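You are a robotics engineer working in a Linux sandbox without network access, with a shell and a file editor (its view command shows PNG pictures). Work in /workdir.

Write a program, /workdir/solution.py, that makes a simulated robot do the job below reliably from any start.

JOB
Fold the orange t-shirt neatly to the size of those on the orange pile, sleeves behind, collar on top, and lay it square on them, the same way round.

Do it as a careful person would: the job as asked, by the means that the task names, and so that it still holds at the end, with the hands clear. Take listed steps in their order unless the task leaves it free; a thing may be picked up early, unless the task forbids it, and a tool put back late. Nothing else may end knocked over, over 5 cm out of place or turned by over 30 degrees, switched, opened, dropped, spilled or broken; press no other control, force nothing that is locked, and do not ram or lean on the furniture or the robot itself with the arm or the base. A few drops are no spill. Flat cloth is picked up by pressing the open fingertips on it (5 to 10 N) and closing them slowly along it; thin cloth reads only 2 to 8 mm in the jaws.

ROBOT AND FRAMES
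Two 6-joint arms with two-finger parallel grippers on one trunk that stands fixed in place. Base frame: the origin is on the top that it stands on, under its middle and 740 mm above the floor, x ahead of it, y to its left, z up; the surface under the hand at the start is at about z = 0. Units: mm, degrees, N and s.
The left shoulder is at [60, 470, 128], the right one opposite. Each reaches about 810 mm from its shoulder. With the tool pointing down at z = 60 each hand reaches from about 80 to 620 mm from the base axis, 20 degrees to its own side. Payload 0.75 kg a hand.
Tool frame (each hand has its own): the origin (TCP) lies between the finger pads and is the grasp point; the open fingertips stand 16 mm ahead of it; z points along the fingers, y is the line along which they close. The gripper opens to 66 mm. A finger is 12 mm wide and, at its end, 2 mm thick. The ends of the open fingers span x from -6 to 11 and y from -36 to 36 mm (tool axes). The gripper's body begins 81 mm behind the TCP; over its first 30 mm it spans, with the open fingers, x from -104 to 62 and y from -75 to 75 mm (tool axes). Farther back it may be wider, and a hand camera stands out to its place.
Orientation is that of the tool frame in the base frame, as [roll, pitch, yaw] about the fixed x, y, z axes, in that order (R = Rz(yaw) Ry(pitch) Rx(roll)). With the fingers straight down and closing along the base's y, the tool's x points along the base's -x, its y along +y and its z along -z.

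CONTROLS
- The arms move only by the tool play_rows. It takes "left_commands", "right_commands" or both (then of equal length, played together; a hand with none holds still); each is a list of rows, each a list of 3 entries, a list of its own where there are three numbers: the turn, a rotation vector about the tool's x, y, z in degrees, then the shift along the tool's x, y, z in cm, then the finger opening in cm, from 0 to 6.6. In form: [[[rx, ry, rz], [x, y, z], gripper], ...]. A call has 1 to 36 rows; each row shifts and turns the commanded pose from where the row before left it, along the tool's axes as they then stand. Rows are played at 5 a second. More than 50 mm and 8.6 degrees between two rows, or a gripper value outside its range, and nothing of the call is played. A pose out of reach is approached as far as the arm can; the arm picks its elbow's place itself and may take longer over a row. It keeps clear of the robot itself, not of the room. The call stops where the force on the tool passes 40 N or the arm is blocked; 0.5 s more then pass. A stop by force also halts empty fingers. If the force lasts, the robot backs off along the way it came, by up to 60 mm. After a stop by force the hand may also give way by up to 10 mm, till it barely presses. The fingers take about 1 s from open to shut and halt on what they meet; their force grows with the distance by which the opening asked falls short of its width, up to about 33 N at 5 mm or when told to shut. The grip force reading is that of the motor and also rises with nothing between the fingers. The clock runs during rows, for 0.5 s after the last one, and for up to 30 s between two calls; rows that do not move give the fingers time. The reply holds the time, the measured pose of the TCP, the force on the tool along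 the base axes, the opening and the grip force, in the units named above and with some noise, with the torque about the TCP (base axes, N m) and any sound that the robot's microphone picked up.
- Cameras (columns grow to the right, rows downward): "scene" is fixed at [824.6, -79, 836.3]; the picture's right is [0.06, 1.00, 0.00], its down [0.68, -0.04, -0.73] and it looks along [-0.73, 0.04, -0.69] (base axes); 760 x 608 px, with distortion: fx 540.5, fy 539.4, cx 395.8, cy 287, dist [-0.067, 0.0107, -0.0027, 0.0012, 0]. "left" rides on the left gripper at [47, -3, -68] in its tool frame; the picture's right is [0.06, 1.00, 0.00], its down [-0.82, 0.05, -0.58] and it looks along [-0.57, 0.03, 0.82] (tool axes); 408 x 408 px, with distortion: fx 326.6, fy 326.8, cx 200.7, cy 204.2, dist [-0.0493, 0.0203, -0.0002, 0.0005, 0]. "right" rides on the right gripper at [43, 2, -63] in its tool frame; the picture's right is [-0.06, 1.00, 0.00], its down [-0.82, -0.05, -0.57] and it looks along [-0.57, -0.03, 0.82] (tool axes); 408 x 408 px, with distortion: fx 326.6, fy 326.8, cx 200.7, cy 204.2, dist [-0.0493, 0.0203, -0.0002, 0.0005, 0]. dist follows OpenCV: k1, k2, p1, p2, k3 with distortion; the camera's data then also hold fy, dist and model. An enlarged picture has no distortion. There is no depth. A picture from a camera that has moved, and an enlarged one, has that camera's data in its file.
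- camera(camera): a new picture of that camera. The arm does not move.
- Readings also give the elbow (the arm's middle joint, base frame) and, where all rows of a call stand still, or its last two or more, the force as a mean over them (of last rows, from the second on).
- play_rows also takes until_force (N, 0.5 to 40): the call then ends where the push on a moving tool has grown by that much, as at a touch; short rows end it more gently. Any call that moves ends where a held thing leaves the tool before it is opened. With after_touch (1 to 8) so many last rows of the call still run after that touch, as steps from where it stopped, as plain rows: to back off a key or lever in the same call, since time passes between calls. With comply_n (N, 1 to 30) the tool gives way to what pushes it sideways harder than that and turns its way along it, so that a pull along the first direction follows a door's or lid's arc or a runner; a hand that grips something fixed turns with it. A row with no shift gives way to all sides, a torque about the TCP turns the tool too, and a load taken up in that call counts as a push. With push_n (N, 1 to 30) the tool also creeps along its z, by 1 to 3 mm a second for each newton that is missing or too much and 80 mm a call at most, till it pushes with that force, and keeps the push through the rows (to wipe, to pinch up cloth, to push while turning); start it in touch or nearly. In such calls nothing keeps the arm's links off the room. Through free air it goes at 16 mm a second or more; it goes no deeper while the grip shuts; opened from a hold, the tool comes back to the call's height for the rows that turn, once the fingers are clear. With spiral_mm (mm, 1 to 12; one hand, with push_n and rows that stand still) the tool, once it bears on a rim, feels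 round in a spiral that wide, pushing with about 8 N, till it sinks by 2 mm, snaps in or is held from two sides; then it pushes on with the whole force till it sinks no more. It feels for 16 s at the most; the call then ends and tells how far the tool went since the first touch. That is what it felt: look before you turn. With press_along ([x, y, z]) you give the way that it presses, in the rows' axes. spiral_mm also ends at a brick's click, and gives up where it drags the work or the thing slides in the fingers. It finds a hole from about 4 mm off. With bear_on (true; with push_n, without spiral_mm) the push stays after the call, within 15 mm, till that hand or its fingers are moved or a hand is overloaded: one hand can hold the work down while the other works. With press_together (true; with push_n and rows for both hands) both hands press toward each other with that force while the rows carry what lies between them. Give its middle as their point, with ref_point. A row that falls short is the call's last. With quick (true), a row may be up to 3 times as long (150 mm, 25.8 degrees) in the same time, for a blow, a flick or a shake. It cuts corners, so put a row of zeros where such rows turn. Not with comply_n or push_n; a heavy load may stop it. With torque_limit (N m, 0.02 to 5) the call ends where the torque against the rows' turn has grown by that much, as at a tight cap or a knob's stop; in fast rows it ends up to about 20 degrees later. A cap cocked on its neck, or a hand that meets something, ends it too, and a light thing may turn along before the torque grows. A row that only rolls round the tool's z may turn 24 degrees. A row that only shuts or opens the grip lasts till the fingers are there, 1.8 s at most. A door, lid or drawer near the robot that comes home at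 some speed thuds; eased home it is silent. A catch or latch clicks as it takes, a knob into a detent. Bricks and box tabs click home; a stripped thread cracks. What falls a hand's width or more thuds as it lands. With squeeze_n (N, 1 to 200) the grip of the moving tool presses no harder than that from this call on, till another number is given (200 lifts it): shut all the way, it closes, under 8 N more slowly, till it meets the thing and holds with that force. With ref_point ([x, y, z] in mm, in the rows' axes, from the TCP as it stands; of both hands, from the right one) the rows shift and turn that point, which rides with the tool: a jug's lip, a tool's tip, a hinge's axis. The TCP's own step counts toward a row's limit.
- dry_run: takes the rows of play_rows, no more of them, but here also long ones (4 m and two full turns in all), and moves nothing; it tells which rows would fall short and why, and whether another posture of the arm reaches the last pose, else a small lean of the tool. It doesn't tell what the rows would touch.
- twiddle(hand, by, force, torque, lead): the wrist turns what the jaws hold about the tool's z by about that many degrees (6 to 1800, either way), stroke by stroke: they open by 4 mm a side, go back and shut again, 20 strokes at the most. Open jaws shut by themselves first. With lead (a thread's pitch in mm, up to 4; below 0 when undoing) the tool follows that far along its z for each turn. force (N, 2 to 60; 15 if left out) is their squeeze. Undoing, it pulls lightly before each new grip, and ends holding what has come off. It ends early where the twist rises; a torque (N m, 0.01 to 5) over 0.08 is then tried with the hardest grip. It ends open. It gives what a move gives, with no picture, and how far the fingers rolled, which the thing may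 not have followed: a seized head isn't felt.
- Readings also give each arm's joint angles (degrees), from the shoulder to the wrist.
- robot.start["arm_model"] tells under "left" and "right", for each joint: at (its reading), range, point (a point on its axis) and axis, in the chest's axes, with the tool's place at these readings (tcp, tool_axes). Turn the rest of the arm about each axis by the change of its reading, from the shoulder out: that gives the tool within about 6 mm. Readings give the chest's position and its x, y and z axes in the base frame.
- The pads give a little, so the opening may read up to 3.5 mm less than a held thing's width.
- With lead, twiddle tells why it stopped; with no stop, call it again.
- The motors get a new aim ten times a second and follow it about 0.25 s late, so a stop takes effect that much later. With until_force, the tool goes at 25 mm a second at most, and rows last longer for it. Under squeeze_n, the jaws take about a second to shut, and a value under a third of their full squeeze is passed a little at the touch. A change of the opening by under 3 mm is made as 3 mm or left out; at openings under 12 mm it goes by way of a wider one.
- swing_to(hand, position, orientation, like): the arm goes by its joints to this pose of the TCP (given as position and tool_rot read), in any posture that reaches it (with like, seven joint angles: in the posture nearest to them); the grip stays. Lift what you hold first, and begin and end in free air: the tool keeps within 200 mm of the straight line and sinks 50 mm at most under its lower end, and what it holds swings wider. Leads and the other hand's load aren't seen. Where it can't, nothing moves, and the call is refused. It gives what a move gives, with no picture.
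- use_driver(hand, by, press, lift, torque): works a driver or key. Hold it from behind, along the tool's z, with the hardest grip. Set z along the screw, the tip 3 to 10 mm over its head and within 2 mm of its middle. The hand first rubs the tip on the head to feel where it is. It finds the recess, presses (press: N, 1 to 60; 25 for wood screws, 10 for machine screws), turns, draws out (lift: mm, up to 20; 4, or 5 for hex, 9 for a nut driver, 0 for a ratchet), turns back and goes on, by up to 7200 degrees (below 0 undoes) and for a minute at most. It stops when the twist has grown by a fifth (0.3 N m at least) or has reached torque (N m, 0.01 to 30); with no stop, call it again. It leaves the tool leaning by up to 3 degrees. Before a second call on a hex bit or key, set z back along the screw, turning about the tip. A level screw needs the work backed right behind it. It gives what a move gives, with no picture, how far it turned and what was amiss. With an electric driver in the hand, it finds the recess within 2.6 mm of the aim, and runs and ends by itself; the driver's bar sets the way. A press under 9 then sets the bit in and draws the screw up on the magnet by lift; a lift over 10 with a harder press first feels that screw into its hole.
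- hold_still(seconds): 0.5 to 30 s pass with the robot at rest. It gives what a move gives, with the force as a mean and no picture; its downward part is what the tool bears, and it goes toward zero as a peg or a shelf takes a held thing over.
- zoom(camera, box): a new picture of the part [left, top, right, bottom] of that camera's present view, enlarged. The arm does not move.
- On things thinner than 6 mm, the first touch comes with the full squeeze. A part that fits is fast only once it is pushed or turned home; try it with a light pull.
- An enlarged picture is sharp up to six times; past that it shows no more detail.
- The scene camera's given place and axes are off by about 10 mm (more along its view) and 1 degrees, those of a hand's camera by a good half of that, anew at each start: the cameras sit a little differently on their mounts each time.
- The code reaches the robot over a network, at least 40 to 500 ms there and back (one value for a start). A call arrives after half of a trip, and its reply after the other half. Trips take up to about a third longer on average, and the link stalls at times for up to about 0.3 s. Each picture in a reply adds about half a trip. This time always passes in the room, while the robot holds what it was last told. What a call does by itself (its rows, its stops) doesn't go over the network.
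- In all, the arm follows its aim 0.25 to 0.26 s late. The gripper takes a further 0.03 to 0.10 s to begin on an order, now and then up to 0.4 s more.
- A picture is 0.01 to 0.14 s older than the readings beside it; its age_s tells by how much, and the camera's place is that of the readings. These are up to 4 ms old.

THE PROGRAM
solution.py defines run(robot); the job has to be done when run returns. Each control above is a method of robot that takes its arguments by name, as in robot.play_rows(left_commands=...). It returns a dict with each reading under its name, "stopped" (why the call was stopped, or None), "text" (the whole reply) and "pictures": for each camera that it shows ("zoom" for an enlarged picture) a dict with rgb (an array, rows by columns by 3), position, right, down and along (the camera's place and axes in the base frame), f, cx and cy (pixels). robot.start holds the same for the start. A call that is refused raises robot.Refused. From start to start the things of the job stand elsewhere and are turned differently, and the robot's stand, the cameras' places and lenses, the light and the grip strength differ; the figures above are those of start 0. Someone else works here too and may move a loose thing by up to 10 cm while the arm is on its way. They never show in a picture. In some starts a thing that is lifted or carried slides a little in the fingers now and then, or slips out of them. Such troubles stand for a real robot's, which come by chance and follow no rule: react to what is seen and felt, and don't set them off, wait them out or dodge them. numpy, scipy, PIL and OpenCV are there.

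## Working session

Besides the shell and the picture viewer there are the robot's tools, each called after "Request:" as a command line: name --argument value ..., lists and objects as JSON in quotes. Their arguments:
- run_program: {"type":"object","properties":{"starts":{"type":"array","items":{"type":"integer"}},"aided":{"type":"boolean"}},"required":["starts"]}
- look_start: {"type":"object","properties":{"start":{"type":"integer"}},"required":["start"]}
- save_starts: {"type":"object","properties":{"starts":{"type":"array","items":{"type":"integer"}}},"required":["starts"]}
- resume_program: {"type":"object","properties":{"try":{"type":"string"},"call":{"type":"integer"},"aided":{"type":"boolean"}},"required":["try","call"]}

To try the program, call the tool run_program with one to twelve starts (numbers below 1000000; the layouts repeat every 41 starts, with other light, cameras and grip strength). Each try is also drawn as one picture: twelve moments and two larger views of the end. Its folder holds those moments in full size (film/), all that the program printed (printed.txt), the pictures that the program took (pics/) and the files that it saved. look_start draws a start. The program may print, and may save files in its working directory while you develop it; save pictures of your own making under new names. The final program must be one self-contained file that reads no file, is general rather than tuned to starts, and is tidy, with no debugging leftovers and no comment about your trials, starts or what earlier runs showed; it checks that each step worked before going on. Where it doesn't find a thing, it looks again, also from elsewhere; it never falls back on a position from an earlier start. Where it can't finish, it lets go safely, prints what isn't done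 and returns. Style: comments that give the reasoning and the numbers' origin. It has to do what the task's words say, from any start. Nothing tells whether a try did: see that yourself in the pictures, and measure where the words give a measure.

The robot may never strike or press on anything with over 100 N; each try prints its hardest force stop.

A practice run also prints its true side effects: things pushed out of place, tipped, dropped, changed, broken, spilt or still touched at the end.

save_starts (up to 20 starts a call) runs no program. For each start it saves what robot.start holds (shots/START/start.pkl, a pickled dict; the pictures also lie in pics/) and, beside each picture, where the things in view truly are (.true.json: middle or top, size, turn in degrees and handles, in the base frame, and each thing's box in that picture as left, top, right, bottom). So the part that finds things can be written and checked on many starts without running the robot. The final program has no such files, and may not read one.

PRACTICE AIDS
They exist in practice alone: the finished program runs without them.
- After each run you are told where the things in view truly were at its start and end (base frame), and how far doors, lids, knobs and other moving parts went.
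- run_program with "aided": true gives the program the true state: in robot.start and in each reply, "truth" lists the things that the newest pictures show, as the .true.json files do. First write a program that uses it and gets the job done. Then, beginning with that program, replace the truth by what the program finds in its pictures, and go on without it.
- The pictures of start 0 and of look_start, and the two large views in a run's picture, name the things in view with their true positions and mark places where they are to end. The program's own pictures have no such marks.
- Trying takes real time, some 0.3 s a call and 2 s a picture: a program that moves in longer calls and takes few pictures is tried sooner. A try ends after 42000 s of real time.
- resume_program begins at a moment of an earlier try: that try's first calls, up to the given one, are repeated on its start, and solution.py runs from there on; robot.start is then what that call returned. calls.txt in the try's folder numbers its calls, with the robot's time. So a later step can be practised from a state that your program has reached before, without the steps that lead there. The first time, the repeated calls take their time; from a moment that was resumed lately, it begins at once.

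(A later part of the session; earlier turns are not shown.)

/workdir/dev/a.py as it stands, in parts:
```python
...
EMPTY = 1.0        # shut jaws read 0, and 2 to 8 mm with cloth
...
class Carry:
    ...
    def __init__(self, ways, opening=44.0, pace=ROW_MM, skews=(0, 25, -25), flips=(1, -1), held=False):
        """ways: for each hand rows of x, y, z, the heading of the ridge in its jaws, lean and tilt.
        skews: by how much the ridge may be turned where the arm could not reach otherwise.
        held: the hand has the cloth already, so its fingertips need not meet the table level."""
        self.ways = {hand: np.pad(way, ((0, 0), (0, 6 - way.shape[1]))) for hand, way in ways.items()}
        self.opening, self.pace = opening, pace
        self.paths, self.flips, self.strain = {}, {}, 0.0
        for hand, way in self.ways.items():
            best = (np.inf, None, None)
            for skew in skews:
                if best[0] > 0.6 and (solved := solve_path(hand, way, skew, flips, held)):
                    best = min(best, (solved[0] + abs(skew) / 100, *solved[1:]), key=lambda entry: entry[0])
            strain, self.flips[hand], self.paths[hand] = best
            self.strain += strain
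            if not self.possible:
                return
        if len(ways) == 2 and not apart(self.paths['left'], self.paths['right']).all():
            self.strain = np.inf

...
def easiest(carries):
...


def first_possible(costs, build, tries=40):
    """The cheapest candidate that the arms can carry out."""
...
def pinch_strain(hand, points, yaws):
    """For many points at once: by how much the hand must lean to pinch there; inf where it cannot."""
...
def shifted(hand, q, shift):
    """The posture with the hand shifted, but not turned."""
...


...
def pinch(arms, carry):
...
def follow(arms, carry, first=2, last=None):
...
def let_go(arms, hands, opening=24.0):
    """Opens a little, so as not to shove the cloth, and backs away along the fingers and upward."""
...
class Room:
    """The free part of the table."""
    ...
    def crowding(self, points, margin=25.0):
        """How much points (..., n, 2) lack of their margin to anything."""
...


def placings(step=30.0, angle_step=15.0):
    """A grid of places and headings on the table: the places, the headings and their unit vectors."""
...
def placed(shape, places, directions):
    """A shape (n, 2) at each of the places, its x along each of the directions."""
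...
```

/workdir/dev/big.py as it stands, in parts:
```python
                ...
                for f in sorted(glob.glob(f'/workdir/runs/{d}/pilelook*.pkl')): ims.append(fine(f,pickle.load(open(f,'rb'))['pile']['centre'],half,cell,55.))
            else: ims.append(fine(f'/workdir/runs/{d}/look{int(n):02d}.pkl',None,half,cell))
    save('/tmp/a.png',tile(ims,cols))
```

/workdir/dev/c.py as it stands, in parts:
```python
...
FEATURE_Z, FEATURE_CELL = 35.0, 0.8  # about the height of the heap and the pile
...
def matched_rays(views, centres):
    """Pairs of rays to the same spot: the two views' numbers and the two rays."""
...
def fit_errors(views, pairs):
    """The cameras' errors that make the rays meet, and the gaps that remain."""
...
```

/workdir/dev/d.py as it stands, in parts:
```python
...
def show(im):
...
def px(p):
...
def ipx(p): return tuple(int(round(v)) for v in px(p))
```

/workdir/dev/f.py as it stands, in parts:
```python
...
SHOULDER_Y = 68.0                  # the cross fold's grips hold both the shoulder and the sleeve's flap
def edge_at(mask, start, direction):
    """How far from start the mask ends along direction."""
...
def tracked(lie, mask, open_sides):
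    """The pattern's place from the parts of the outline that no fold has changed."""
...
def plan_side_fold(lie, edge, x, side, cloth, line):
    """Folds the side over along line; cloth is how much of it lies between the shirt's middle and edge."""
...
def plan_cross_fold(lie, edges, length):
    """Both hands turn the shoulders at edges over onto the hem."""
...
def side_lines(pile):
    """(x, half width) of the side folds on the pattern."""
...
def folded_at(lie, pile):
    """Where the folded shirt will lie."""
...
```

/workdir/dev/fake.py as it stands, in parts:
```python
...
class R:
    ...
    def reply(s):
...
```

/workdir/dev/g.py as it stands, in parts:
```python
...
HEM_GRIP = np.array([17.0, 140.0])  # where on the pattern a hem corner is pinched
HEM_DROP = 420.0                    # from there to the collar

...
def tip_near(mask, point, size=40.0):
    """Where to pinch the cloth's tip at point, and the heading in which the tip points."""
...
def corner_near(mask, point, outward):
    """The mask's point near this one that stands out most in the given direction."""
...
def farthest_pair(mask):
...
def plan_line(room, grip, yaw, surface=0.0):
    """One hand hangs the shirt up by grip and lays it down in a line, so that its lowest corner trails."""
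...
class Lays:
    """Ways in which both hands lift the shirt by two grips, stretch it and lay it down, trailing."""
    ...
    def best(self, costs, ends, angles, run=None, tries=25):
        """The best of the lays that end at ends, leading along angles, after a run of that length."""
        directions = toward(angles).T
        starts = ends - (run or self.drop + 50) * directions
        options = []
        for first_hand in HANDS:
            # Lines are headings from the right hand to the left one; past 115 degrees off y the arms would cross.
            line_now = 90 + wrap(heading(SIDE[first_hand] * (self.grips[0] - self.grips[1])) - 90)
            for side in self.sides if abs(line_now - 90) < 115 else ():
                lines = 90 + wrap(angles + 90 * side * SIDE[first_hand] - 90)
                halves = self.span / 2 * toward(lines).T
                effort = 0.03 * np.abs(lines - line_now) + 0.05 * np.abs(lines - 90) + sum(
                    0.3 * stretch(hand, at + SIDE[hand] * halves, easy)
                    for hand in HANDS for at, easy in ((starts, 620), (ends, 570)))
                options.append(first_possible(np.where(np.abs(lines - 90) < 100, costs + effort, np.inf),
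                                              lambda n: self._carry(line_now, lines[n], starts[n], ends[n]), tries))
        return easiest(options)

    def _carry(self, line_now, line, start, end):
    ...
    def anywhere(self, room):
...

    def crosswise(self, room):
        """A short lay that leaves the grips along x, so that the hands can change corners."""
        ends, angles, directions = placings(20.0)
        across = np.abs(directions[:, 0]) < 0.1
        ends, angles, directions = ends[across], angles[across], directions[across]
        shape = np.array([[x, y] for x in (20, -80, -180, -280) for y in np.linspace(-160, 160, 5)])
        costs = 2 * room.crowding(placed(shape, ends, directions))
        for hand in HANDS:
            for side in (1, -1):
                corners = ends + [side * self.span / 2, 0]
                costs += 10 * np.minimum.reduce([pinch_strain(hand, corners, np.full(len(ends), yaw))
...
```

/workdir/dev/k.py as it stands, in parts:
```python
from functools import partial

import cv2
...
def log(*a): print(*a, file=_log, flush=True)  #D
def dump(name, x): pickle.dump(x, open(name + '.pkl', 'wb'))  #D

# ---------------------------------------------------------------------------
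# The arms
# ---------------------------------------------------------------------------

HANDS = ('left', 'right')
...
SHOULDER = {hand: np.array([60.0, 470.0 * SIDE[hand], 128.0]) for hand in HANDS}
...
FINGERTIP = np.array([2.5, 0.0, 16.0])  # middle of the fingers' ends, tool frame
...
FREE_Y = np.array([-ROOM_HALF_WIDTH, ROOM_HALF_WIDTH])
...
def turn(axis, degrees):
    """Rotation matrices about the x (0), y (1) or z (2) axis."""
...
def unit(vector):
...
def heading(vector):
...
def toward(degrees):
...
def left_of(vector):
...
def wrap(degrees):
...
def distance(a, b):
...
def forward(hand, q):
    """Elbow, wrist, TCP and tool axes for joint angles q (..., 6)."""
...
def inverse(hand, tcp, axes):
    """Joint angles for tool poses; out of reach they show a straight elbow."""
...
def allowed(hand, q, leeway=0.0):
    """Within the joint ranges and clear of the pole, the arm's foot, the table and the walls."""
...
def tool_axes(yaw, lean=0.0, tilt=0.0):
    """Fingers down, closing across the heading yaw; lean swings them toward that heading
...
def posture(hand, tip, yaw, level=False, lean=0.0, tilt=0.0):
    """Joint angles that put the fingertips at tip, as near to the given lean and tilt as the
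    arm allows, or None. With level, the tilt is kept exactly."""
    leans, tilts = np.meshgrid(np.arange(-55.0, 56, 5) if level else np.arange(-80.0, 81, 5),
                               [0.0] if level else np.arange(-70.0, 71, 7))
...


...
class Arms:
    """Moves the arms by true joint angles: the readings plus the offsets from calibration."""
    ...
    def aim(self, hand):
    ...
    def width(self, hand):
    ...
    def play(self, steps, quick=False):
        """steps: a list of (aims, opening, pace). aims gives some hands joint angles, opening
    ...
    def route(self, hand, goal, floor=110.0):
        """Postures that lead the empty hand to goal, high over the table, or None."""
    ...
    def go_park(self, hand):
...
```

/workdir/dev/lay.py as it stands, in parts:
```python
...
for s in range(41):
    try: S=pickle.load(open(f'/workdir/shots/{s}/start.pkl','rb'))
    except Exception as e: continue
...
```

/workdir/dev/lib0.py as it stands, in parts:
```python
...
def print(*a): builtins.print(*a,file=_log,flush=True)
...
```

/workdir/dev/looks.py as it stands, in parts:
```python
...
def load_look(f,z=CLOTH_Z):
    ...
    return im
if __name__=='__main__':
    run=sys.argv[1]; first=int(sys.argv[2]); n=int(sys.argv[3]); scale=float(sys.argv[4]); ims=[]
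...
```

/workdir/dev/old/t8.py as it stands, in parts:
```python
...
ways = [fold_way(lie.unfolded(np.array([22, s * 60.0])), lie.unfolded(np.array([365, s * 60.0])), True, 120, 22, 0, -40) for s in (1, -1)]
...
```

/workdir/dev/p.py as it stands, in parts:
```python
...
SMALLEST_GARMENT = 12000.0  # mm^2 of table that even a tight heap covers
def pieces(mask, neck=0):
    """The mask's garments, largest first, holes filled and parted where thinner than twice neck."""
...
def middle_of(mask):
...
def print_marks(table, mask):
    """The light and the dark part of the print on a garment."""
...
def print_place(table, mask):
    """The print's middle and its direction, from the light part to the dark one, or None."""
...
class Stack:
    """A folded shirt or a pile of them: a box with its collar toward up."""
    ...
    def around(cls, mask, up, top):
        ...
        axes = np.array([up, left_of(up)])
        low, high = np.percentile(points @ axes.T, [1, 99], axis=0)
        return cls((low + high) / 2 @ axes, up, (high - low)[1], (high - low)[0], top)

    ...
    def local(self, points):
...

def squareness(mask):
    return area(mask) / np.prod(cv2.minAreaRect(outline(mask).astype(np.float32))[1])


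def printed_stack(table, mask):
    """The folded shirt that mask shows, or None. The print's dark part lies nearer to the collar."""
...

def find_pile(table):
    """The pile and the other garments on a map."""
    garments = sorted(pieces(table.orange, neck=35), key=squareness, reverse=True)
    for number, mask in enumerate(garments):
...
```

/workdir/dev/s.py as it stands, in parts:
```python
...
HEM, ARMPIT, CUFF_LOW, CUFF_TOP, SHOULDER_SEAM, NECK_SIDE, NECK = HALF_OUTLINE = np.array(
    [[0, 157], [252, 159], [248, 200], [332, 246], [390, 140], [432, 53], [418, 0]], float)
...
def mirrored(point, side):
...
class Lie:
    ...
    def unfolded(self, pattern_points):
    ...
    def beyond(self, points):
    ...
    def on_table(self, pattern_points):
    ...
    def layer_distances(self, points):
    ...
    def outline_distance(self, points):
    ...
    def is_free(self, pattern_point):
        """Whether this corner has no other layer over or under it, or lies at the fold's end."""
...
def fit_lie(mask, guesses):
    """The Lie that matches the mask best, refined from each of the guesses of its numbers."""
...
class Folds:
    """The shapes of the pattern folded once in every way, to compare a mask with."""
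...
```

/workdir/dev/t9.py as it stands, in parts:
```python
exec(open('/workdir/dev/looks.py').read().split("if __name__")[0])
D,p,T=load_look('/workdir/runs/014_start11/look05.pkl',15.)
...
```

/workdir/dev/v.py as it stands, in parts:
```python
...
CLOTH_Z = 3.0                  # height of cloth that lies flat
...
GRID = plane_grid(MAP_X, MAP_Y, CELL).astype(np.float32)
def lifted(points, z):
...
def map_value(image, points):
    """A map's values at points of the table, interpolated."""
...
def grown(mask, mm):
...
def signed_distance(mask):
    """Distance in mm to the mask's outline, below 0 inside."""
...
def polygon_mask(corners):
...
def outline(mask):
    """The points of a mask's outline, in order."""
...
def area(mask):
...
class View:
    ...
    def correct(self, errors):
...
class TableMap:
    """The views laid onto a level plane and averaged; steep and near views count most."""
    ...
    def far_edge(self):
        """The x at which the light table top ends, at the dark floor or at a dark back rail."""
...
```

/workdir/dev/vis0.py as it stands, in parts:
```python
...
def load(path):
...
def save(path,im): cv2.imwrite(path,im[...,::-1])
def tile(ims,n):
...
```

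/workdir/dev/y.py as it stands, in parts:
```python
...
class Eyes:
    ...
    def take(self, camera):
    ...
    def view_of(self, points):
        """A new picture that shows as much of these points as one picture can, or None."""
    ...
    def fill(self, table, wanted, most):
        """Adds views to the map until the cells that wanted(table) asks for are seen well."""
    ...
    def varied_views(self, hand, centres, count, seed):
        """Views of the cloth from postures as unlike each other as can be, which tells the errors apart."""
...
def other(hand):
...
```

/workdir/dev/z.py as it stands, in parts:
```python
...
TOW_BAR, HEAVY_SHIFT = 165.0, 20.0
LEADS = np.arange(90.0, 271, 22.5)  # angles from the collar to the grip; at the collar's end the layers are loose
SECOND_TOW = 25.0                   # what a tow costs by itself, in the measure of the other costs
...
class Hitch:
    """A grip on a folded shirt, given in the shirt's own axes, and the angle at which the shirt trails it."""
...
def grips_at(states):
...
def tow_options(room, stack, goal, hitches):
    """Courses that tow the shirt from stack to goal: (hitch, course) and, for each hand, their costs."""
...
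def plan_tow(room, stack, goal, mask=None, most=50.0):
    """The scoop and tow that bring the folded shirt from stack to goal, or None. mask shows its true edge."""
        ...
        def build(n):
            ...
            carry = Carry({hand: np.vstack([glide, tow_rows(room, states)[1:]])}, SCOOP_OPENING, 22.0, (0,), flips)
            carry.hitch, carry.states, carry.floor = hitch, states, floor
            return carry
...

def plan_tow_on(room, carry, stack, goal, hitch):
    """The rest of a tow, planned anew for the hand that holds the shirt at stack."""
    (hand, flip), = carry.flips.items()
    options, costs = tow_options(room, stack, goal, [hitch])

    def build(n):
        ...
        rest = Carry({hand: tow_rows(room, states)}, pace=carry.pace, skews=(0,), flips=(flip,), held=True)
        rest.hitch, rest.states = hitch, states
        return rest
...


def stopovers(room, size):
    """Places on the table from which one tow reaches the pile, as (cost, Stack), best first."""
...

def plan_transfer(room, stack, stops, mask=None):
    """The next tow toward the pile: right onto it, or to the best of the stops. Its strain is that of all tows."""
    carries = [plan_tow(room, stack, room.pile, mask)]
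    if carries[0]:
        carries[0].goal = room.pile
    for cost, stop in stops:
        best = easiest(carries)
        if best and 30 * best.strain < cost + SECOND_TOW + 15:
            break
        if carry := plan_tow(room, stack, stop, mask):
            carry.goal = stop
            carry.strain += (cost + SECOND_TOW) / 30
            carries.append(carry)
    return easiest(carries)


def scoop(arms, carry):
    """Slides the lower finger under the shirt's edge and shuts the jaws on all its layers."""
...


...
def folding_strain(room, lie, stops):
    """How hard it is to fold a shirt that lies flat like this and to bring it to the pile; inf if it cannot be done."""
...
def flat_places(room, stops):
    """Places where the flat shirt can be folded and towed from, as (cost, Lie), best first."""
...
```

View /tmp/a.png

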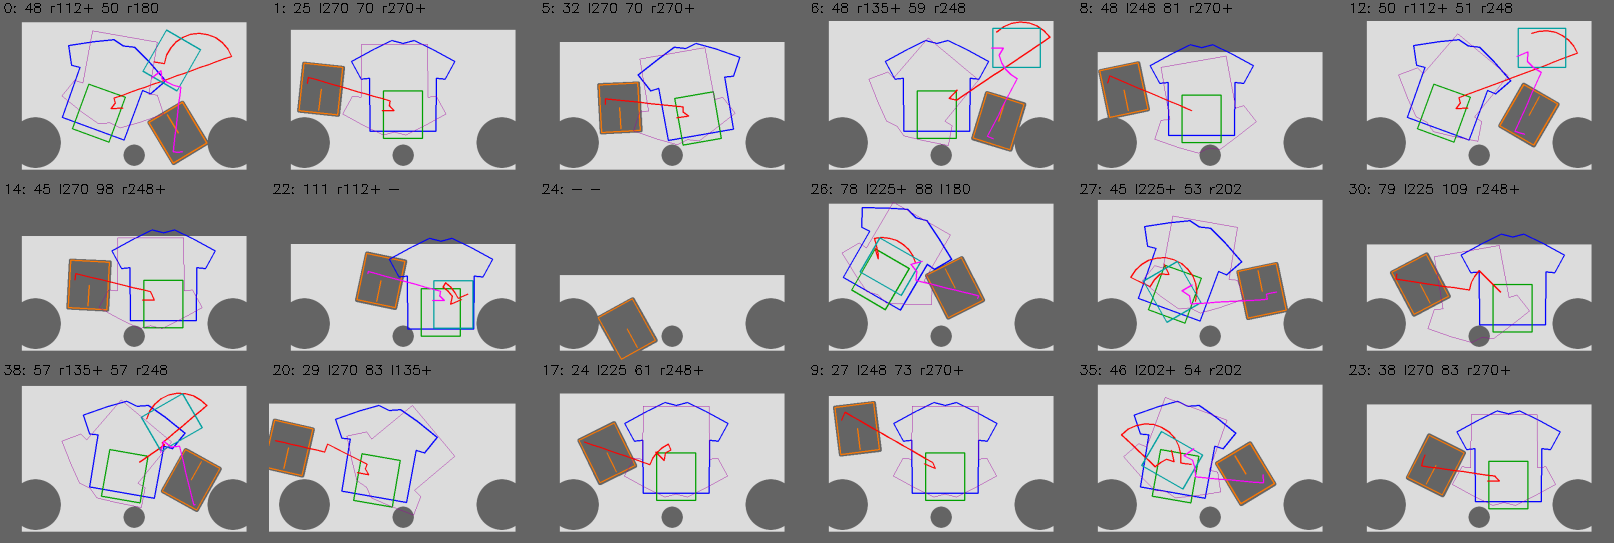

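```bash
cd /workdir/dev; python - <<'E'
s=open('k.py').read()
s=s.replace('''    leans, tilts = np.meshgrid(np.arange(-55.0, 56, 5) if level''','''    axes = tool_axes(yaw, lean, tilt)
    q = inverse(hand, tip - axes @ FINGERTIP, axes)
    if q[2] > 42 and allowed(hand, q):
        return q
    leans, tilts = np.meshgrid(np.arange(-55.0, 56, 5) if level''')
open('k.py','w').write(s)
s=open('z.py').read()
old=s[s.index('def plan_transfer'):s.index('def scoop')]
new='''def plan_transfer(room, stack, stops, mask=None):
    """The next tow toward the pile: right onto it, or to one of the stops. Its strain is that of all tows."""
    best = plan_tow(room, stack, room.pile, mask)
    if best and 30 * best.strain < SECOND_TOW + 20:
        return best
    hitches = [Hitch.at(stack, lead) for lead in LEADS]
    guesses = [cost + min(part.min() for part in tow_options(room, stack, stop, hitches)[1].values()) for cost, stop in stops]
    for n in np.argsort(guesses)[:6]:
        cost, stop = stops[n]
        if carry := plan_tow(room, stack, stop, mask):
            carry.strain += (cost + SECOND_TOW) / 30
            return easiest([best, carry])
    return best


'''
s=s.replace(old,new)
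s=s.replace("carry.hitch, carry.states, carry.floor = hitch, states, floor","carry.hitch, carry.states, carry.floor, carry.goal = hitch, states, floor, goal")
s=s.replace("def plan_tow_on(room, carry, stack, goal, hitch):","def plan_tow_on(room, carry, stack, hitch):").replace("tow_options(room, stack, goal, [hitch])","tow_options(room, stack, carry.goal, [hitch])")
s=s.replace("rest.hitch, rest.states = hitch, states","rest.hitch, rest.states, rest.goal = hitch, states, carry.goal")
open('z.py','w').write(s)

s=open('g.py').read()
old=s[s.index('    def crosswise'):]
new='''    def onto(self, places):
        """The lay by the hem's corners that leaves the shirt at the best of these (cost, Lie)."""
        costs, lies = zip(*places)
        return self.best(np.array(costs), np.array([lie.unfolded(HEM_GRIP * (1, 0)) for lie in lies]),
                         np.array([lie.angle + 180 for lie in lies]))

    def crosswise(self, room):
        """A short lay that leaves the grips along x, so that the hands can change corners."""
        ends, angles, directions = placings(20.0)
        across = np.abs(directions[:, 0]) < 0.3
        ends, angles, directions = ends[across], angles[across], directions[across]
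        shape = np.array([[x, y] for x in (20, -80, -180, -280) for y in np.linspace(-160, 160, 5)])
        costs = 2 * room.crowding(placed(shape, ends, directions))
        for hand in HANDS:
            for side in (1, -1):
                corners = ends + side * self.span / 2 * left_of(directions.T).T
                costs += 10 * np.minimum.reduce([pinch_strain(hand, corners, angles + 90 + skew) for skew in (0, 25, -25)])
        return self.best(costs, ends, angles, run=260.0)
'''
s=s.replace(old,new)
s=s.replace('''                options.append(first_possible(np.where(np.abs(lines - 90) < 100, costs + effort, np.inf),
                                              lambda n: self._carry(line_now, lines[n], starts[n], ends[n]), tries))
''','''                carry = first_possible(np.where(np.abs(lines - 90) < 110, costs + effort, np.inf),
                                       lambda n: self._carry(line_now, lines[n], starts[n], ends[n]), tries)
                if carry:
                    carry.side = side
                    carry.released = [carry.ways[hand][-1, :2] for hand in (first_hand, other(first_hand))]
                    options.append(carry)
''')
s+='''

def front_up(lie, print_at):
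    """1 if the shirt's front is up before the fold, -1 if its back is, 0 if that cannot be told."""
    spot = lie.on_table(PRINT[None])
    turned = -1 if lie.beyond(lie.unfolded(PRINT)) > 0 else 1
    if abs(lie.beyond(spot)[0]) < 40:
        return 0
    if print_at is not None:
        return turned if distance(print_at, spot[0]) < 70 else 0
    return -turned if max(lie.layer_distances(spot))[0] > 20 else 0


def corner_grip(lie, mask, corner, grip):
    """Where to pinch a corner of the pattern: grip, moved as far as the mask shows the corner to be off."""
    at, inside = lie.on_table(np.array([corner, grip]))
    return corner_near(mask, at, unit(at - inside)) + inside - at


def flaws(lie, mask):
    """By how many mm the shirt's outline departs from the flat pattern's; a tucked sleeve does not count."""
    edge = [[x, y] for x in np.linspace(10, 230, 6) for y in (-HEM[1], HEM[1])] + [[0, y] for y in (-120, -60, 0, 60, 120)]
    edge += [mirrored(point, side) for point in (NECK_SIDE, NECK, (NECK_SIDE + SHOULDER_SEAM) / 2) for side in (1, -1)]
    return max(map_value(signed_distance(mask), lie.unfolded(np.array(edge))).max(),
               lie.outline_distance(outline(mask)).max() - 15)
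'''
s=s.replace("HEM_DROP = 420.0 ","CUFF_GRIP = np.array([322.0, 225.0])\nPRINT = np.array([268.0, 0.0])\nHEM_DROP = 420.0 ")
open('g.py','w').write(s)

s=open('p.py').read()
s=s.replace('''        low, high = np.percentile(points @ axes.T, [1, 99], axis=0)
''','''        local = points @ axes.T
        low, high = np.percentile(local, [1, 99], axis=0)
        sides = local[np.abs(local[:, 0] - (low + high)[0] / 2) < 0.38 * (high - low)[0], 1]
        low[1], high[1] = (np.median(sides[beyond]) for beyond in (sides < sides.mean(), sides > sides.mean()))
''')
s=s.replace("def squareness(mask):",'''def hull_of(points):
    return polygon_mask(cv2.convexHull(np.float32(points))[:, 0])


def squareness(mask):''')
open('p.py','w').write(s)
E
cat > m.py <<'E'


# ---------------------------------------------------------------------------
# The job
# ---------------------------------------------------------------------------

class GiveUp(Exception):
    """The job cannot be finished."""


class Misfolded(Exception):
    """The shirt has to be spread anew."""


class Job:
    def __init__(self, robot):
        self.arms = Arms(robot)
        self.eyes = Eyes(robot, self.arms)
        self.folds = Folds()
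        self.pile = self.room = self.far_edge = self.stops = self.places = None
        self.table = self.mask = None  # the newest map of the shirt, and where it covers the table
        self.grips_left = 60
        self.looks = 0  #D

    # --- Finding things

    def survey(self):
        """A map of all the table in front of the robot."""
        x, y = GRID[..., 0], GRID[..., 1]
        front = ((x > 0) & (x < 700) & (np.abs(y) < 520) & (np.hypot(x, y) > 80)
                 & (np.hypot(x - SHOULDER['left'][0], np.abs(y) - SHOULDER['left'][1]) > 150))
        self.park()
        table = TableMap([self.eyes.take('scene')], z=FEATURE_Z)
        return self.eyes.fill(table, lambda seen: front | grown(seen.orange, 30), 8)

    def calibrate(self):
        table = self.survey()
        centres = [middle_of(mask) for mask in pieces(table.orange, neck=35)]
        views = list(table.views)
        for hand in HANDS:
            self.arms.go_park(other(hand))
            views += self.eyes.varied_views(hand, centres, 9, 0)
        pairs = matched_rays(views, centres)
        errors, gaps = fit_errors(views, pairs)
        log('calibrated', len(gaps), np.median(gaps), errors)  #D
        self.eyes.errors = errors
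        self.arms.offset = {hand: errors[hand][:6] for hand in HANDS}
        views = [view.correct(errors) for view in views]
        pile, others = find_pile(TableMap(views, z=FEATURE_Z))
        self.far_edge = TableMap(views, z=0.0).far_edge()
        self.set_pile(pile)
        return outline(others[0])

    def set_pile(self, pile):
        moved = self.pile is None or distance(pile.corners(), self.pile.corners()).max() > 25
        pile.top = PILE_TOP
        self.pile, self.room = pile, Room(pile, self.far_edge)
        log('pile', self.pile.__dict__, 'edge', self.far_edge)  #D
        if moved:
            t0 = time.time()  #D
            self.stops = stopovers(self.room, pile)
            self.places = flat_places(self.room, self.stops)
            log('places %.0f s' % (time.time() - t0), [(int(c), l.origin, l.angle) for c, l in self.places[:3]])  #D

    def measure_pile(self):
        """Finds the pile anew, from straight above, in case it has been moved."""
        near, shirt = polygon_mask(self.pile.corners(margin=25)), grown(self.mask, 12)
        self.park()
        table = self.eyes.fill(TableMap(z=FEATURE_Z), lambda seen: (near | grown(seen.orange & ~shirt, 20))
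                               & (self.room.to_robot > 20), 3)
        pile, _ = find_pile(table, ~shirt)
        self.note('pile', table)  #D
        if pile is None:
            pile, _ = find_pile(self.survey(), ~shirt)
        if pile is None:
            raise GiveUp('the pile is not to be seen')
        self.set_pile(pile)

    def park(self):
        for hand in HANDS:
            self.arms.go_park(hand)

    def note(self, tag, table, **more):  #D
        self.looks += 1  #D
        dump('look%02d' % self.looks, dict(views=[v.__dict__ for v in table.views], pile=self.pile.__dict__, edge=self.far_edge, errors=self.eyes.errors, truth=self.arms.reply.get('truth'), commanded=self.arms.commanded, clock=self.arms.reply['clock'], marks=getattr(self, 'marks', []), tag=tag, z=table.z, felt=self.arms.table_felt, **more))  #D
        log('LOOK', self.looks, tag, len(table.views), 't', self.arms.reply['clock'], [(t['centre'], t.get('top_z'), t.get('lies_open')) for t in self.arms.reply.get('truth', []) if 'neck' in t])  #D

    def look(self, expected, z=CLOTH_Z):
        """Maps the shirt, which is expected round these points of the table."""
        near = grown(hull_of(expected), 20)
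        off_pile = ~polygon_mask(self.pile.corners(margin=14))
        free = (self.room.to_things > 10) & (self.room.to_edge > -40)
        self.park()
        table = TableMap(z=z, pile=self.pile)
        for region in (near, free):
            self.eyes.fill(table, lambda seen: free & (region | grown(seen.orange & off_pile, 30)), 6)
            if found := pieces(table.orange & off_pile):
                self.table, self.mask = table, found[0]
                self.note(getattr(self, 'tag', ''), table)  #D
                return
        raise GiveUp('the shirt is not to be seen')

    # --- Handling

    def attempt(self, moves, carry):
        """Runs moves, which grip and carry, and lets go whatever happens. Tells whether all went as planned."""
        self.grips_left -= 1
        if self.grips_left < 0:
            raise GiveUp('too many tries')
        log('CARRY', self.tag, '%.2f' % carry.strain, {h: (w[0, :4], w[-1, :4]) for h, w in carry.ways.items()})  #D
        self.marks = [w[i, :2] for w in carry.ways.values() for i in (0, -1)]  #D
        try:
            moves()
            return True
        except Blocked as trouble:
            log('BLOCKED', trouble)  #D
            return False
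        finally:
            release(self.arms, list(carry.paths), min(carry.opening - 16, 40))

    def carry_out(self, carry, z=CLOTH_Z):
        """Pinches, carries, lets go and looks."""
        def moves():
            pinch(self.arms, carry)
            top = int(np.argmax(next(iter(carry.ways.values()))[:, 2])) + 2  #D
            if carry.pace > 40: follow(self.arms, carry, 2, top); self.eyes.take('scene'); return follow(self.arms, carry, top)  #D
            follow(self.arms, carry)

        done = self.attempt(moves, carry)
        self.look(carry.footprint if done and carry.footprint is not None else outline(self.mask), z)
        return done

    # --- Spreading

    def spread(self):
        """Lays the shirt out until it is flat, front down and where it can be folded. Returns how it lies."""
        hem, hung, tries = None, False, 0
        while True:
            lie = self.folds.lie(self.mask)
            light, _ = print_marks(self.table, self.mask)
            print_at = middle_of(light) if area(light) > 400 else None
            flat = tracked(fit_lie(self.mask, [[*lie.origin, lie.angle]]), self.mask, (1, -1))
            log('  area %.0f match %.2f front %d print %s flaws %.0f' % (area(self.mask) / 1000, lie.match, front_up(lie, print_at), print_at, flaws(flat, self.mask)), flat.origin, flat.angle)  #D
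            if (print_at is None and flaws(flat, self.mask) < FLAT_ENOUGH
                    and np.isfinite(folding_strain(self.room, flat, self.stops))):
                return flat
            if hem and hem.full and print_at is not None:
                hem.side, hem.sure = -hem.side, True
            elif hem and hem.full:
                hem.sure = True
            carry = hem and tries < 4 and self.lay_by_hem(self.hem_again(hem), hem.side if hem.sure else 0)
            if not carry and lie.match > 0.84:
                carry = self.lay_by_fit(lie, print_at, tries < 4)
            if not carry and hung:
                carry = self.lay_by_ends()
            carry = carry or self.hang(hung)
            tries = tries + 1 if carry.by_hem else 0
            hung = self.carry_out(carry) and carry.footprint is not None or hung
            hem = carry if carry.by_hem else None

    def hem_again(self, last):
        """The grips at the hem's corners, which the last lay has left on top and in front; None if they are not there."""
        grips = []
        for released, opposite in zip(last.released, last.released[::-1]):
            outward = unit(last.direction + unit(released - opposite))
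            corner = corner_near(self.mask, released + 24 * outward, outward)
            if distance(corner, released) > 70:
                return None
            grips.append(corner - 24 * outward)
        return grips

    def lay_by_hem(self, grips, side):
        """side: toward which side of the grips' line the hands must lead for the front to end down; 0 if unknown."""
        if grips is None:
            return None
        lays = Lays(grips, 2 * HEM_GRIP[1] + 6, HEM_DROP, (side,) if side else (1, -1))
        carry, full = lays.onto(self.places), True
        if not carry or (side and 30 * carry.strain > self.places[0][0] + SWAP):
            swap = lays.crosswise(self.room)
            log('  swap?', carry and 30 * carry.strain, swap and 30 * swap.strain)  #D
            if swap and (not carry or 30 * swap.strain < 45):
                carry, full = swap, False
        if carry:
            carry.by_hem, carry.full, carry.sure = True, full, bool(side)
            self.tag = 'hem' if full else 'swap'  #D
        return carry

    def lay_by_fit(self, lie, print_at, by_hem):
        """The hem's corners make the shirt flat; the cuffs, or a corner and the far cuff, bring them out."""
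        def grips(*corners):
            if all(lie.is_free(mirrored(corner, side)) for corner, _, side in corners):
                return [corner_grip(lie, self.mask, mirrored(corner, side), mirrored(grip, side)) for corner, grip, side in corners]
            return None

        carry = by_hem and self.lay_by_hem(grips((HEM, HEM_GRIP, 1), (HEM, HEM_GRIP, -1)), front_up(lie, print_at))
        if not carry and (cuffs := grips((CUFF_TOP, CUFF_GRIP, 1), (CUFF_TOP, CUFF_GRIP, -1))):
            carry = Lays(cuffs, 2 * CUFF_GRIP[1], 345.0).anywhere(self.room)
            self.tag = 'cuffs'  #D
        for side in (1, -1):
            if not carry and (ends := grips((HEM, HEM_GRIP, side), (CUFF_TOP, CUFF_GRIP, -side))):
                carry = Lays(ends, 480.0, 290.0).anywhere(self.room)
                self.tag = 'diag'  #D
        return carry

    def lay_by_ends(self):
        """Laid in a line, the shirt has a hem corner at one end and the far cuff at the other."""
        ends = farthest_pair(self.mask)
        if distance(*ends) < 455:
            return None
        grips = [tip_near(self.mask, end)[0] for end in ends]
        apart_now = distance(*grips)
        self.tag = 'ends'  #D
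        return Lays(grips, max(min(apart_now + 35, 485), apart_now + 5), 290.0).anywhere(self.room)

    def hang(self, hung):
        """Hangs the shirt up by what stands out most; after a lay that is the end that trailed."""
        points = outline(self.mask)[::4]
        if hung and self.released is not None:
            order = np.argsort(-distance(points, self.released))
        else:
            order = np.argsort(-distance(points, middle_of(self.mask)))
        tried = []
        for point in points[order]:
            if all(distance(point, earlier) > 50 for earlier in tried):
                tried.append(point)
                if carry := plan_line(self.room, *tip_near(self.mask, point)):
                    self.released = next(iter(carry.ways.values()))[-1, :2]
                    self.tag = 'hang'  #D
                    return carry
        raise GiveUp('the shirt is out of reach')

    # --- Folding

    def fold_side(self, lie, side, x, line):
        """Turns the edge over at x until it keeps within line. Returns the Lie, which may have shifted."""
        for tries in range(3):
            spine, out = lie.unfolded(np.array([x, 0.0])), side * left_of(lie.up)
            reach = edge_at(self.mask, spine, out)
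            log('  side', side, x, 'reach', reach, 'line', line, lie.origin, lie.angle)  #D
            if reach < line + 22:
                return lie
            # The fold at the hem may have drawn the edge in, or the other way round.
            cloth = max(reach, HEM[1]) if tries == 0 else reach
            carry = plan_side_fold(lie, spine + reach * out, x, side, cloth, line)
            if carry is None:
                break
            self.tag = 'side%+d' % side + ('hem' if x < 100 else 'slv')  #D
            self.carry_out(carry)
            lie = tracked(lie, self.mask, (-1,) if side == 1 else ())
        raise Misfolded

    def fold(self, lie):
        """Folds both sides onto the back and the collar's half over the hem. Returns the folded shirt."""
        for side in (1, -1):
            for x, line in side_lines(self.pile)[::self.order]:
                lie = self.fold_side(lie, side, x, line)
        for _ in range(3):
            feet = [lie.unfolded(np.array([200.0, side * SHOULDER_Y])) for side in (1, -1)]
            reaches = [edge_at(self.mask, foot, lie.up) for foot in feet]
            log('  shoulders', reaches, lie.origin, lie.angle)  #D
            if max(reaches) < 60:
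                break
            carry = min(reaches) > 185 and plan_cross_fold(
                lie, [foot + reach * lie.up for foot, reach in zip(feet, reaches)], self.pile.length)
            if not carry:
                raise Misfolded
            self.tag = 'cross'  #D
            carry.footprint = folded_at(lie, self.pile).corners()
            self.carry_out(carry, FOLDED_Z)
        return self.folded_shirt()

    def folded_shirt(self):
        stack = printed_stack(self.table, self.mask)
        if stack is None:
            raise Misfolded
        sticks_out = (np.abs(stack.local(outline(self.mask))) - (stack.length / 2, stack.width / 2)).max()
        log('  folded %.0f x %.0f sticks %.0f square %.2f' % (stack.width, stack.length, sticks_out, squareness(self.mask)), stack.centre, heading(stack.up))  #D
        return stack

    # --- Onto the pile

    def print_of(self, expected, z):
        """The print's middle and direction on the shirt that is expected there, from one picture; or None."""
        ring = expected.centre + 90 * toward(np.arange(0.0, 360, 30)).T
        view = self.eyes.view_of(lifted(ring, z))
        if view is None:
            return None
        table = TableMap([view], z)
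        self.note('peek', table, centre=expected.centre)  #D
        cloth = table.orange & polygon_mask(expected.corners(margin=25))
        return print_place(table, hull_of(GRID[cloth])) if area(cloth) > SMALLEST_GARMENT else None

    def tow(self, carry, stack, print_turn):
        """print_turn: the angle from the print's direction to the collar's."""
        (hand,) = carry.paths
        scoop(self.arms, carry)
        gripped = self.arms.tip(hand)[:2]
        log('  scooped', self.arms.width(hand), 'grip local', stack.local(gripped), carry.hitch.grip, carry.hitch.lead)  #D
        grips = grips_at(carry.states)
        gone = np.cumsum(np.r_[0, distance(grips[1:], grips[:-1])])
        row = int(np.argmin(np.abs(gone[-1] - gone - 190)))
        if carry.goal is not self.pile or gone[row] < 100:
            return follow(self.arms, carry, 3)
        # How the shirt really trails is seen on the way, while there is still room to steer.
        follow(self.arms, carry, 3, row + 3)
        angle = carry.states[row, 2] - carry.hitch.lead
        here = self.arms.tip(hand)[:2]

        def at(degrees):
            return Stack(here - carry.hitch.grip @ np.array([toward(degrees), toward(degrees + 90)]),
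                         toward(degrees), stack.width, stack.length, 0.0)
        found = self.print_of(at(angle), 35.0)
        off = wrap(heading(found[1]) + print_turn - angle) if found else 0.0
        log('  mid-look off %.1f gone %.0f' % (off, gone[row]), found, here, grips[row])  #D
        # An error in the lead shows in full only after a pull of some bar lengths.
        hitch = Hitch(carry.hitch.grip, carry.hitch.lead - off / (1.15 - np.exp(-gone[row] / TOW_BAR)))
        rest = 2 < abs(off) < 25 and plan_tow_on(self.room, carry, at(angle + off), hitch)
        self.arms.go_park(other(hand))
        if rest:
            log('  rest', rest.states)  #D
            return follow(self.arms, rest)
        return follow(self.arms, carry, row + 3)

    def put_on_pile(self, stack):
        self.measure_pile()
        for _ in range(3):
            carry = plan_transfer(self.room, stack, self.stops, self.mask)
            if carry is None:
                raise GiveUp('no way to tow')
            middle, direction = print_place(self.table, self.mask)
            self.tag = 'tow%.0f' % carry.hitch.lead  #D
            log('  tow course', carry.states[[0, -1]])  #D
            done = self.attempt(partial(self.tow, carry, stack, heading(stack.up) - heading(direction)), carry)
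            if carry.goal is self.pile and done:
                self.park()
                table = self.eyes.fill(TableMap(z=55.0), lambda seen: polygon_mask(self.pile.corners(30)), 3)
                self.note('final', table, centre=self.pile.centre)  #D
                found = print_place(table, hull_of(GRID[table.orange & polygon_mask(self.pile.corners(40))]))
                turned = wrap(heading(found[1]) - heading(direction))
                centre = found[0] + turn(2, turned)[:2, :2] @ (stack.centre - middle)
                log('  FINAL off', self.pile.local(centre), 'turn %.1f' % wrap(heading(stack.up) + turned - heading(self.pile.up)))  #D
                return
            self.look(carry.goal.corners() if done else stack.corners(), FOLDED_Z)
            stack = self.folded_shirt()

    def run(self):
        self.released = None
        self.order = 1 if int(self.arms.reply['left_position'][0] * 10) % 2 else -1  #D
        log('order', self.order)  #D
        self.look(self.calibrate())
        while True:
            try:
                return self.put_on_pile(self.fold(self.spread()))
            except Misfolded:
                log('MISFOLDED')  #D
                return  #D


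PILE_TOP = 42.0
FOLDED_Z = 15.0
FLAT_ENOUGH = 24.0
SWAP = 45.0


def run(robot):
    job = Job(robot)
    job.grips_left = 17  #D
    try:
        job.run()
    except GiveUp as reason:
        log('GIVE UP', reason)  #D
        print('Not done:', reason)
    job.park()
E
python - <<'E'
s=open('a.py').read()
s=s.replace("        self.opening, self.pace = opening, pace\n","        self.opening, self.pace = opening, pace\n        self.footprint, self.by_hem = None, False  # where the cloth will lie; whether the hem's corners are held\n")
s=s.replace('''

# ---------------------------------------------------------------------------
# Where there is room''','''

def release(arms, hands, opening):
    """Lets go; cloth that a stopped move has left hanging is lowered first."""
    for hand in sorted(arms.holding):
        tip, lowered = arms.tip(hand), None
        if tip[2] > 130 and arms.width(hand) > EMPTY:
            lowered = posture(hand, np.r_[tip[:2], 100.0], heading(-forward(hand, arms.aim(hand))[3][:, 0]))
        if lowered is not None and arms.route(hand, lowered, floor=60.0) == [lowered]:
            with suppress(Blocked):
                arms.play([({hand: lowered}, None, 30)])
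    with suppress(Blocked):
        let_go(arms, hands, opening)


# ---------------------------------------------------------------------------
# Where there is room''')
s=s.replace("and arms.route(hand, lowered, floor=60.0) == [lowered]:","and len(arms.route(hand, lowered, floor=60.0) or ()) == 1:")
open('a.py','w').write(s)
s=open('k.py').read()
s=s.replace("from functools import partial\n","from contextlib import suppress\nfrom functools import partial\n",1)
open('k.py','w').write(s)
s=open('p.py').read()
s=s.replace('''def find_pile(table):
    """The pile and the other garments on a map."""
    garments = sorted(pieces(table.orange, neck=35)''','''def find_pile(table, within=True):
    """The pile and the other garments on a map."""
    garments = sorted(pieces(table.orange & within, neck=35)''')
open('p.py','w').write(s)
E
./build.sh k.py v.py c.py y.py p.py s.py a.py g.py f.py z.py m.py; export OMP_NUM_THREADS=1 OPENBLAS_NUM_THREADS=1; time python t8.py 0 1 20 26; for d in ../runs/010_*; do echo $d $(ls $d/look*.pkl | wc -l); done
```

```text
2017 ../solution.py
1: 25 l270 70 l135+ 16 20 1.8 12.4
0: 50 r112+ 50 r180 16 20 5.0 13.0
26: 78 l225+ 88 l180 16 19 2.2 10.8
20: 29 l270 84 l112+ 16 12 2.1 48.0
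../runs/010_start0 5
../runs/010_start1 6
../runs/010_start11 5
../runs/010_start12 5
../runs/010_start17 5
../runs/010_start18 7
../runs/010_start19 5
../runs/010_start2 5
../runs/010_start21 5
../runs/010_start33 5
../runs/010_start6 5
../runs/010_start8 5
real	1m5.577s
user	1m35.804s
sys	0m1.355s
```

```bash
cd /workdir/dev; cat > t10.py <<'E'
import os
os.environ['MODS']='k.py v.py c.py y.py p.py s.py a.py g.py f.py z.py m.py'
exec(open('/workdir/dev/looks.py').read().split("if __name__")[0])
from multiprocessing import Pool
class Stop(Exception): pass
def one(a):
    d,ns=a.split(':'); s=int(d.split('start')[1])%41
    class F: start=pickle.load(open(f'/workdir/shots/{s}/start.pkl','rb'))
    job=Job(F); ims=[]
    for n in ns.split(','):
        f=f'/workdir/runs/{d}/look{int(n):02d}.pkl'
        D,p,T=load_look(f); FREE_Y[:]=[-535,535]; job.far_edge=D['edge']; job.set_pile(p)
        job.table,job.mask=T,pieces(T.orange&~polygon_mask(p.corners(14)))[0]; job.released=None; job.tag=''
        def co(c,z=0): raise Stop(c)
        job.carry_out=co; t=time.time()
        im=show(T.colour); lie=job.folds.lie(job.mask)
        try: job.spread(); txt='FLAT'
        except Stop as e:
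            c=e.args[0]; txt=f'{job.tag} {c.strain*30:.0f} f{front_up(lie,(lambda l:middle_of(l) if area(l)>400 else None)(print_marks(T,job.mask)[0]))}'
            for h,w in c.ways.items():
                cv2.polylines(im,[px(w[:,:2]).astype(np.int32)],False,(255,0,0) if h=='left' else (0,0,255),1); cv2.circle(im,ipx(w[0,:2]),5,(0,0,0),2)
        txt=f'{s}:{n} m{lie.match:.2f} '+txt; print(txt,'%.1fs'%(time.time()-t),flush=True)
        im=cv2.resize(im[30:420,130:590],None,fx=.58,fy=.58,interpolation=cv2.INTER_AREA); cv2.putText(im,txt,(3,12),0,.45,(255,0,255),1); ims.append(im)
    return ims
save('/tmp/a.png',tile(sum(Pool(2).map(one,sys.argv[1:],1),[]),6))
E
export OMP_NUM_THREADS=1 OPENBLAS_NUM_THREADS=1; time python t10.py 010_start{0,1,11,12,17,19,2,21}:3,4,5 2>&1 | tail -40
```

```text
1:3 m0.65 hang 22 f0 0.7s
1:4 m0.65 hang 15 f0 1.0s
0:3 m0.73 hang 28 f0 0.7s
1:5 m0.86 cuffs 4 f0 0.7s
0:4 m0.64 hang 28 f0 0.6s
0:5 m0.63 hang 28 f0 0.6s
12:3 m0.61 hang 27 f0 0.6s
12:4 m0.70 hang 27 f0 0.6s
12:5 m0.73 hang 22 f0 0.6s
11:3 m0.64 hang 21 f0 0.6s
11:4 m0.94 cuffs 4 f0 0.9s
11:5 m0.90 hem 29 f0 0.9s
17:3 m0.68 hang 22 f0 0.6s
17:4 m0.66 hang 22 f0 0.6s
17:5 m0.66 hang 22 f0 0.6s
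19:3 m0.74 hang 18 f0 0.5s
19:4 m0.74 hang 18 f0 0.6s
19:5 m0.68 hang 19 f0 0.6s
21:3 m0.62 hang 21 f0 0.6s
21:4 m0.62 hang 21 f0 0.6s
21:5 m0.92 cuffs 4 f1 0.7s
2:3 m0.55 hang 21 f0 0.6s
2:4 m0.55 hang 21 f0 0.5s
2:5 m0.56 hang 21 f0 0.5s
real	1m52.339s
user	3m33.635s
sys	0m2.892s
```

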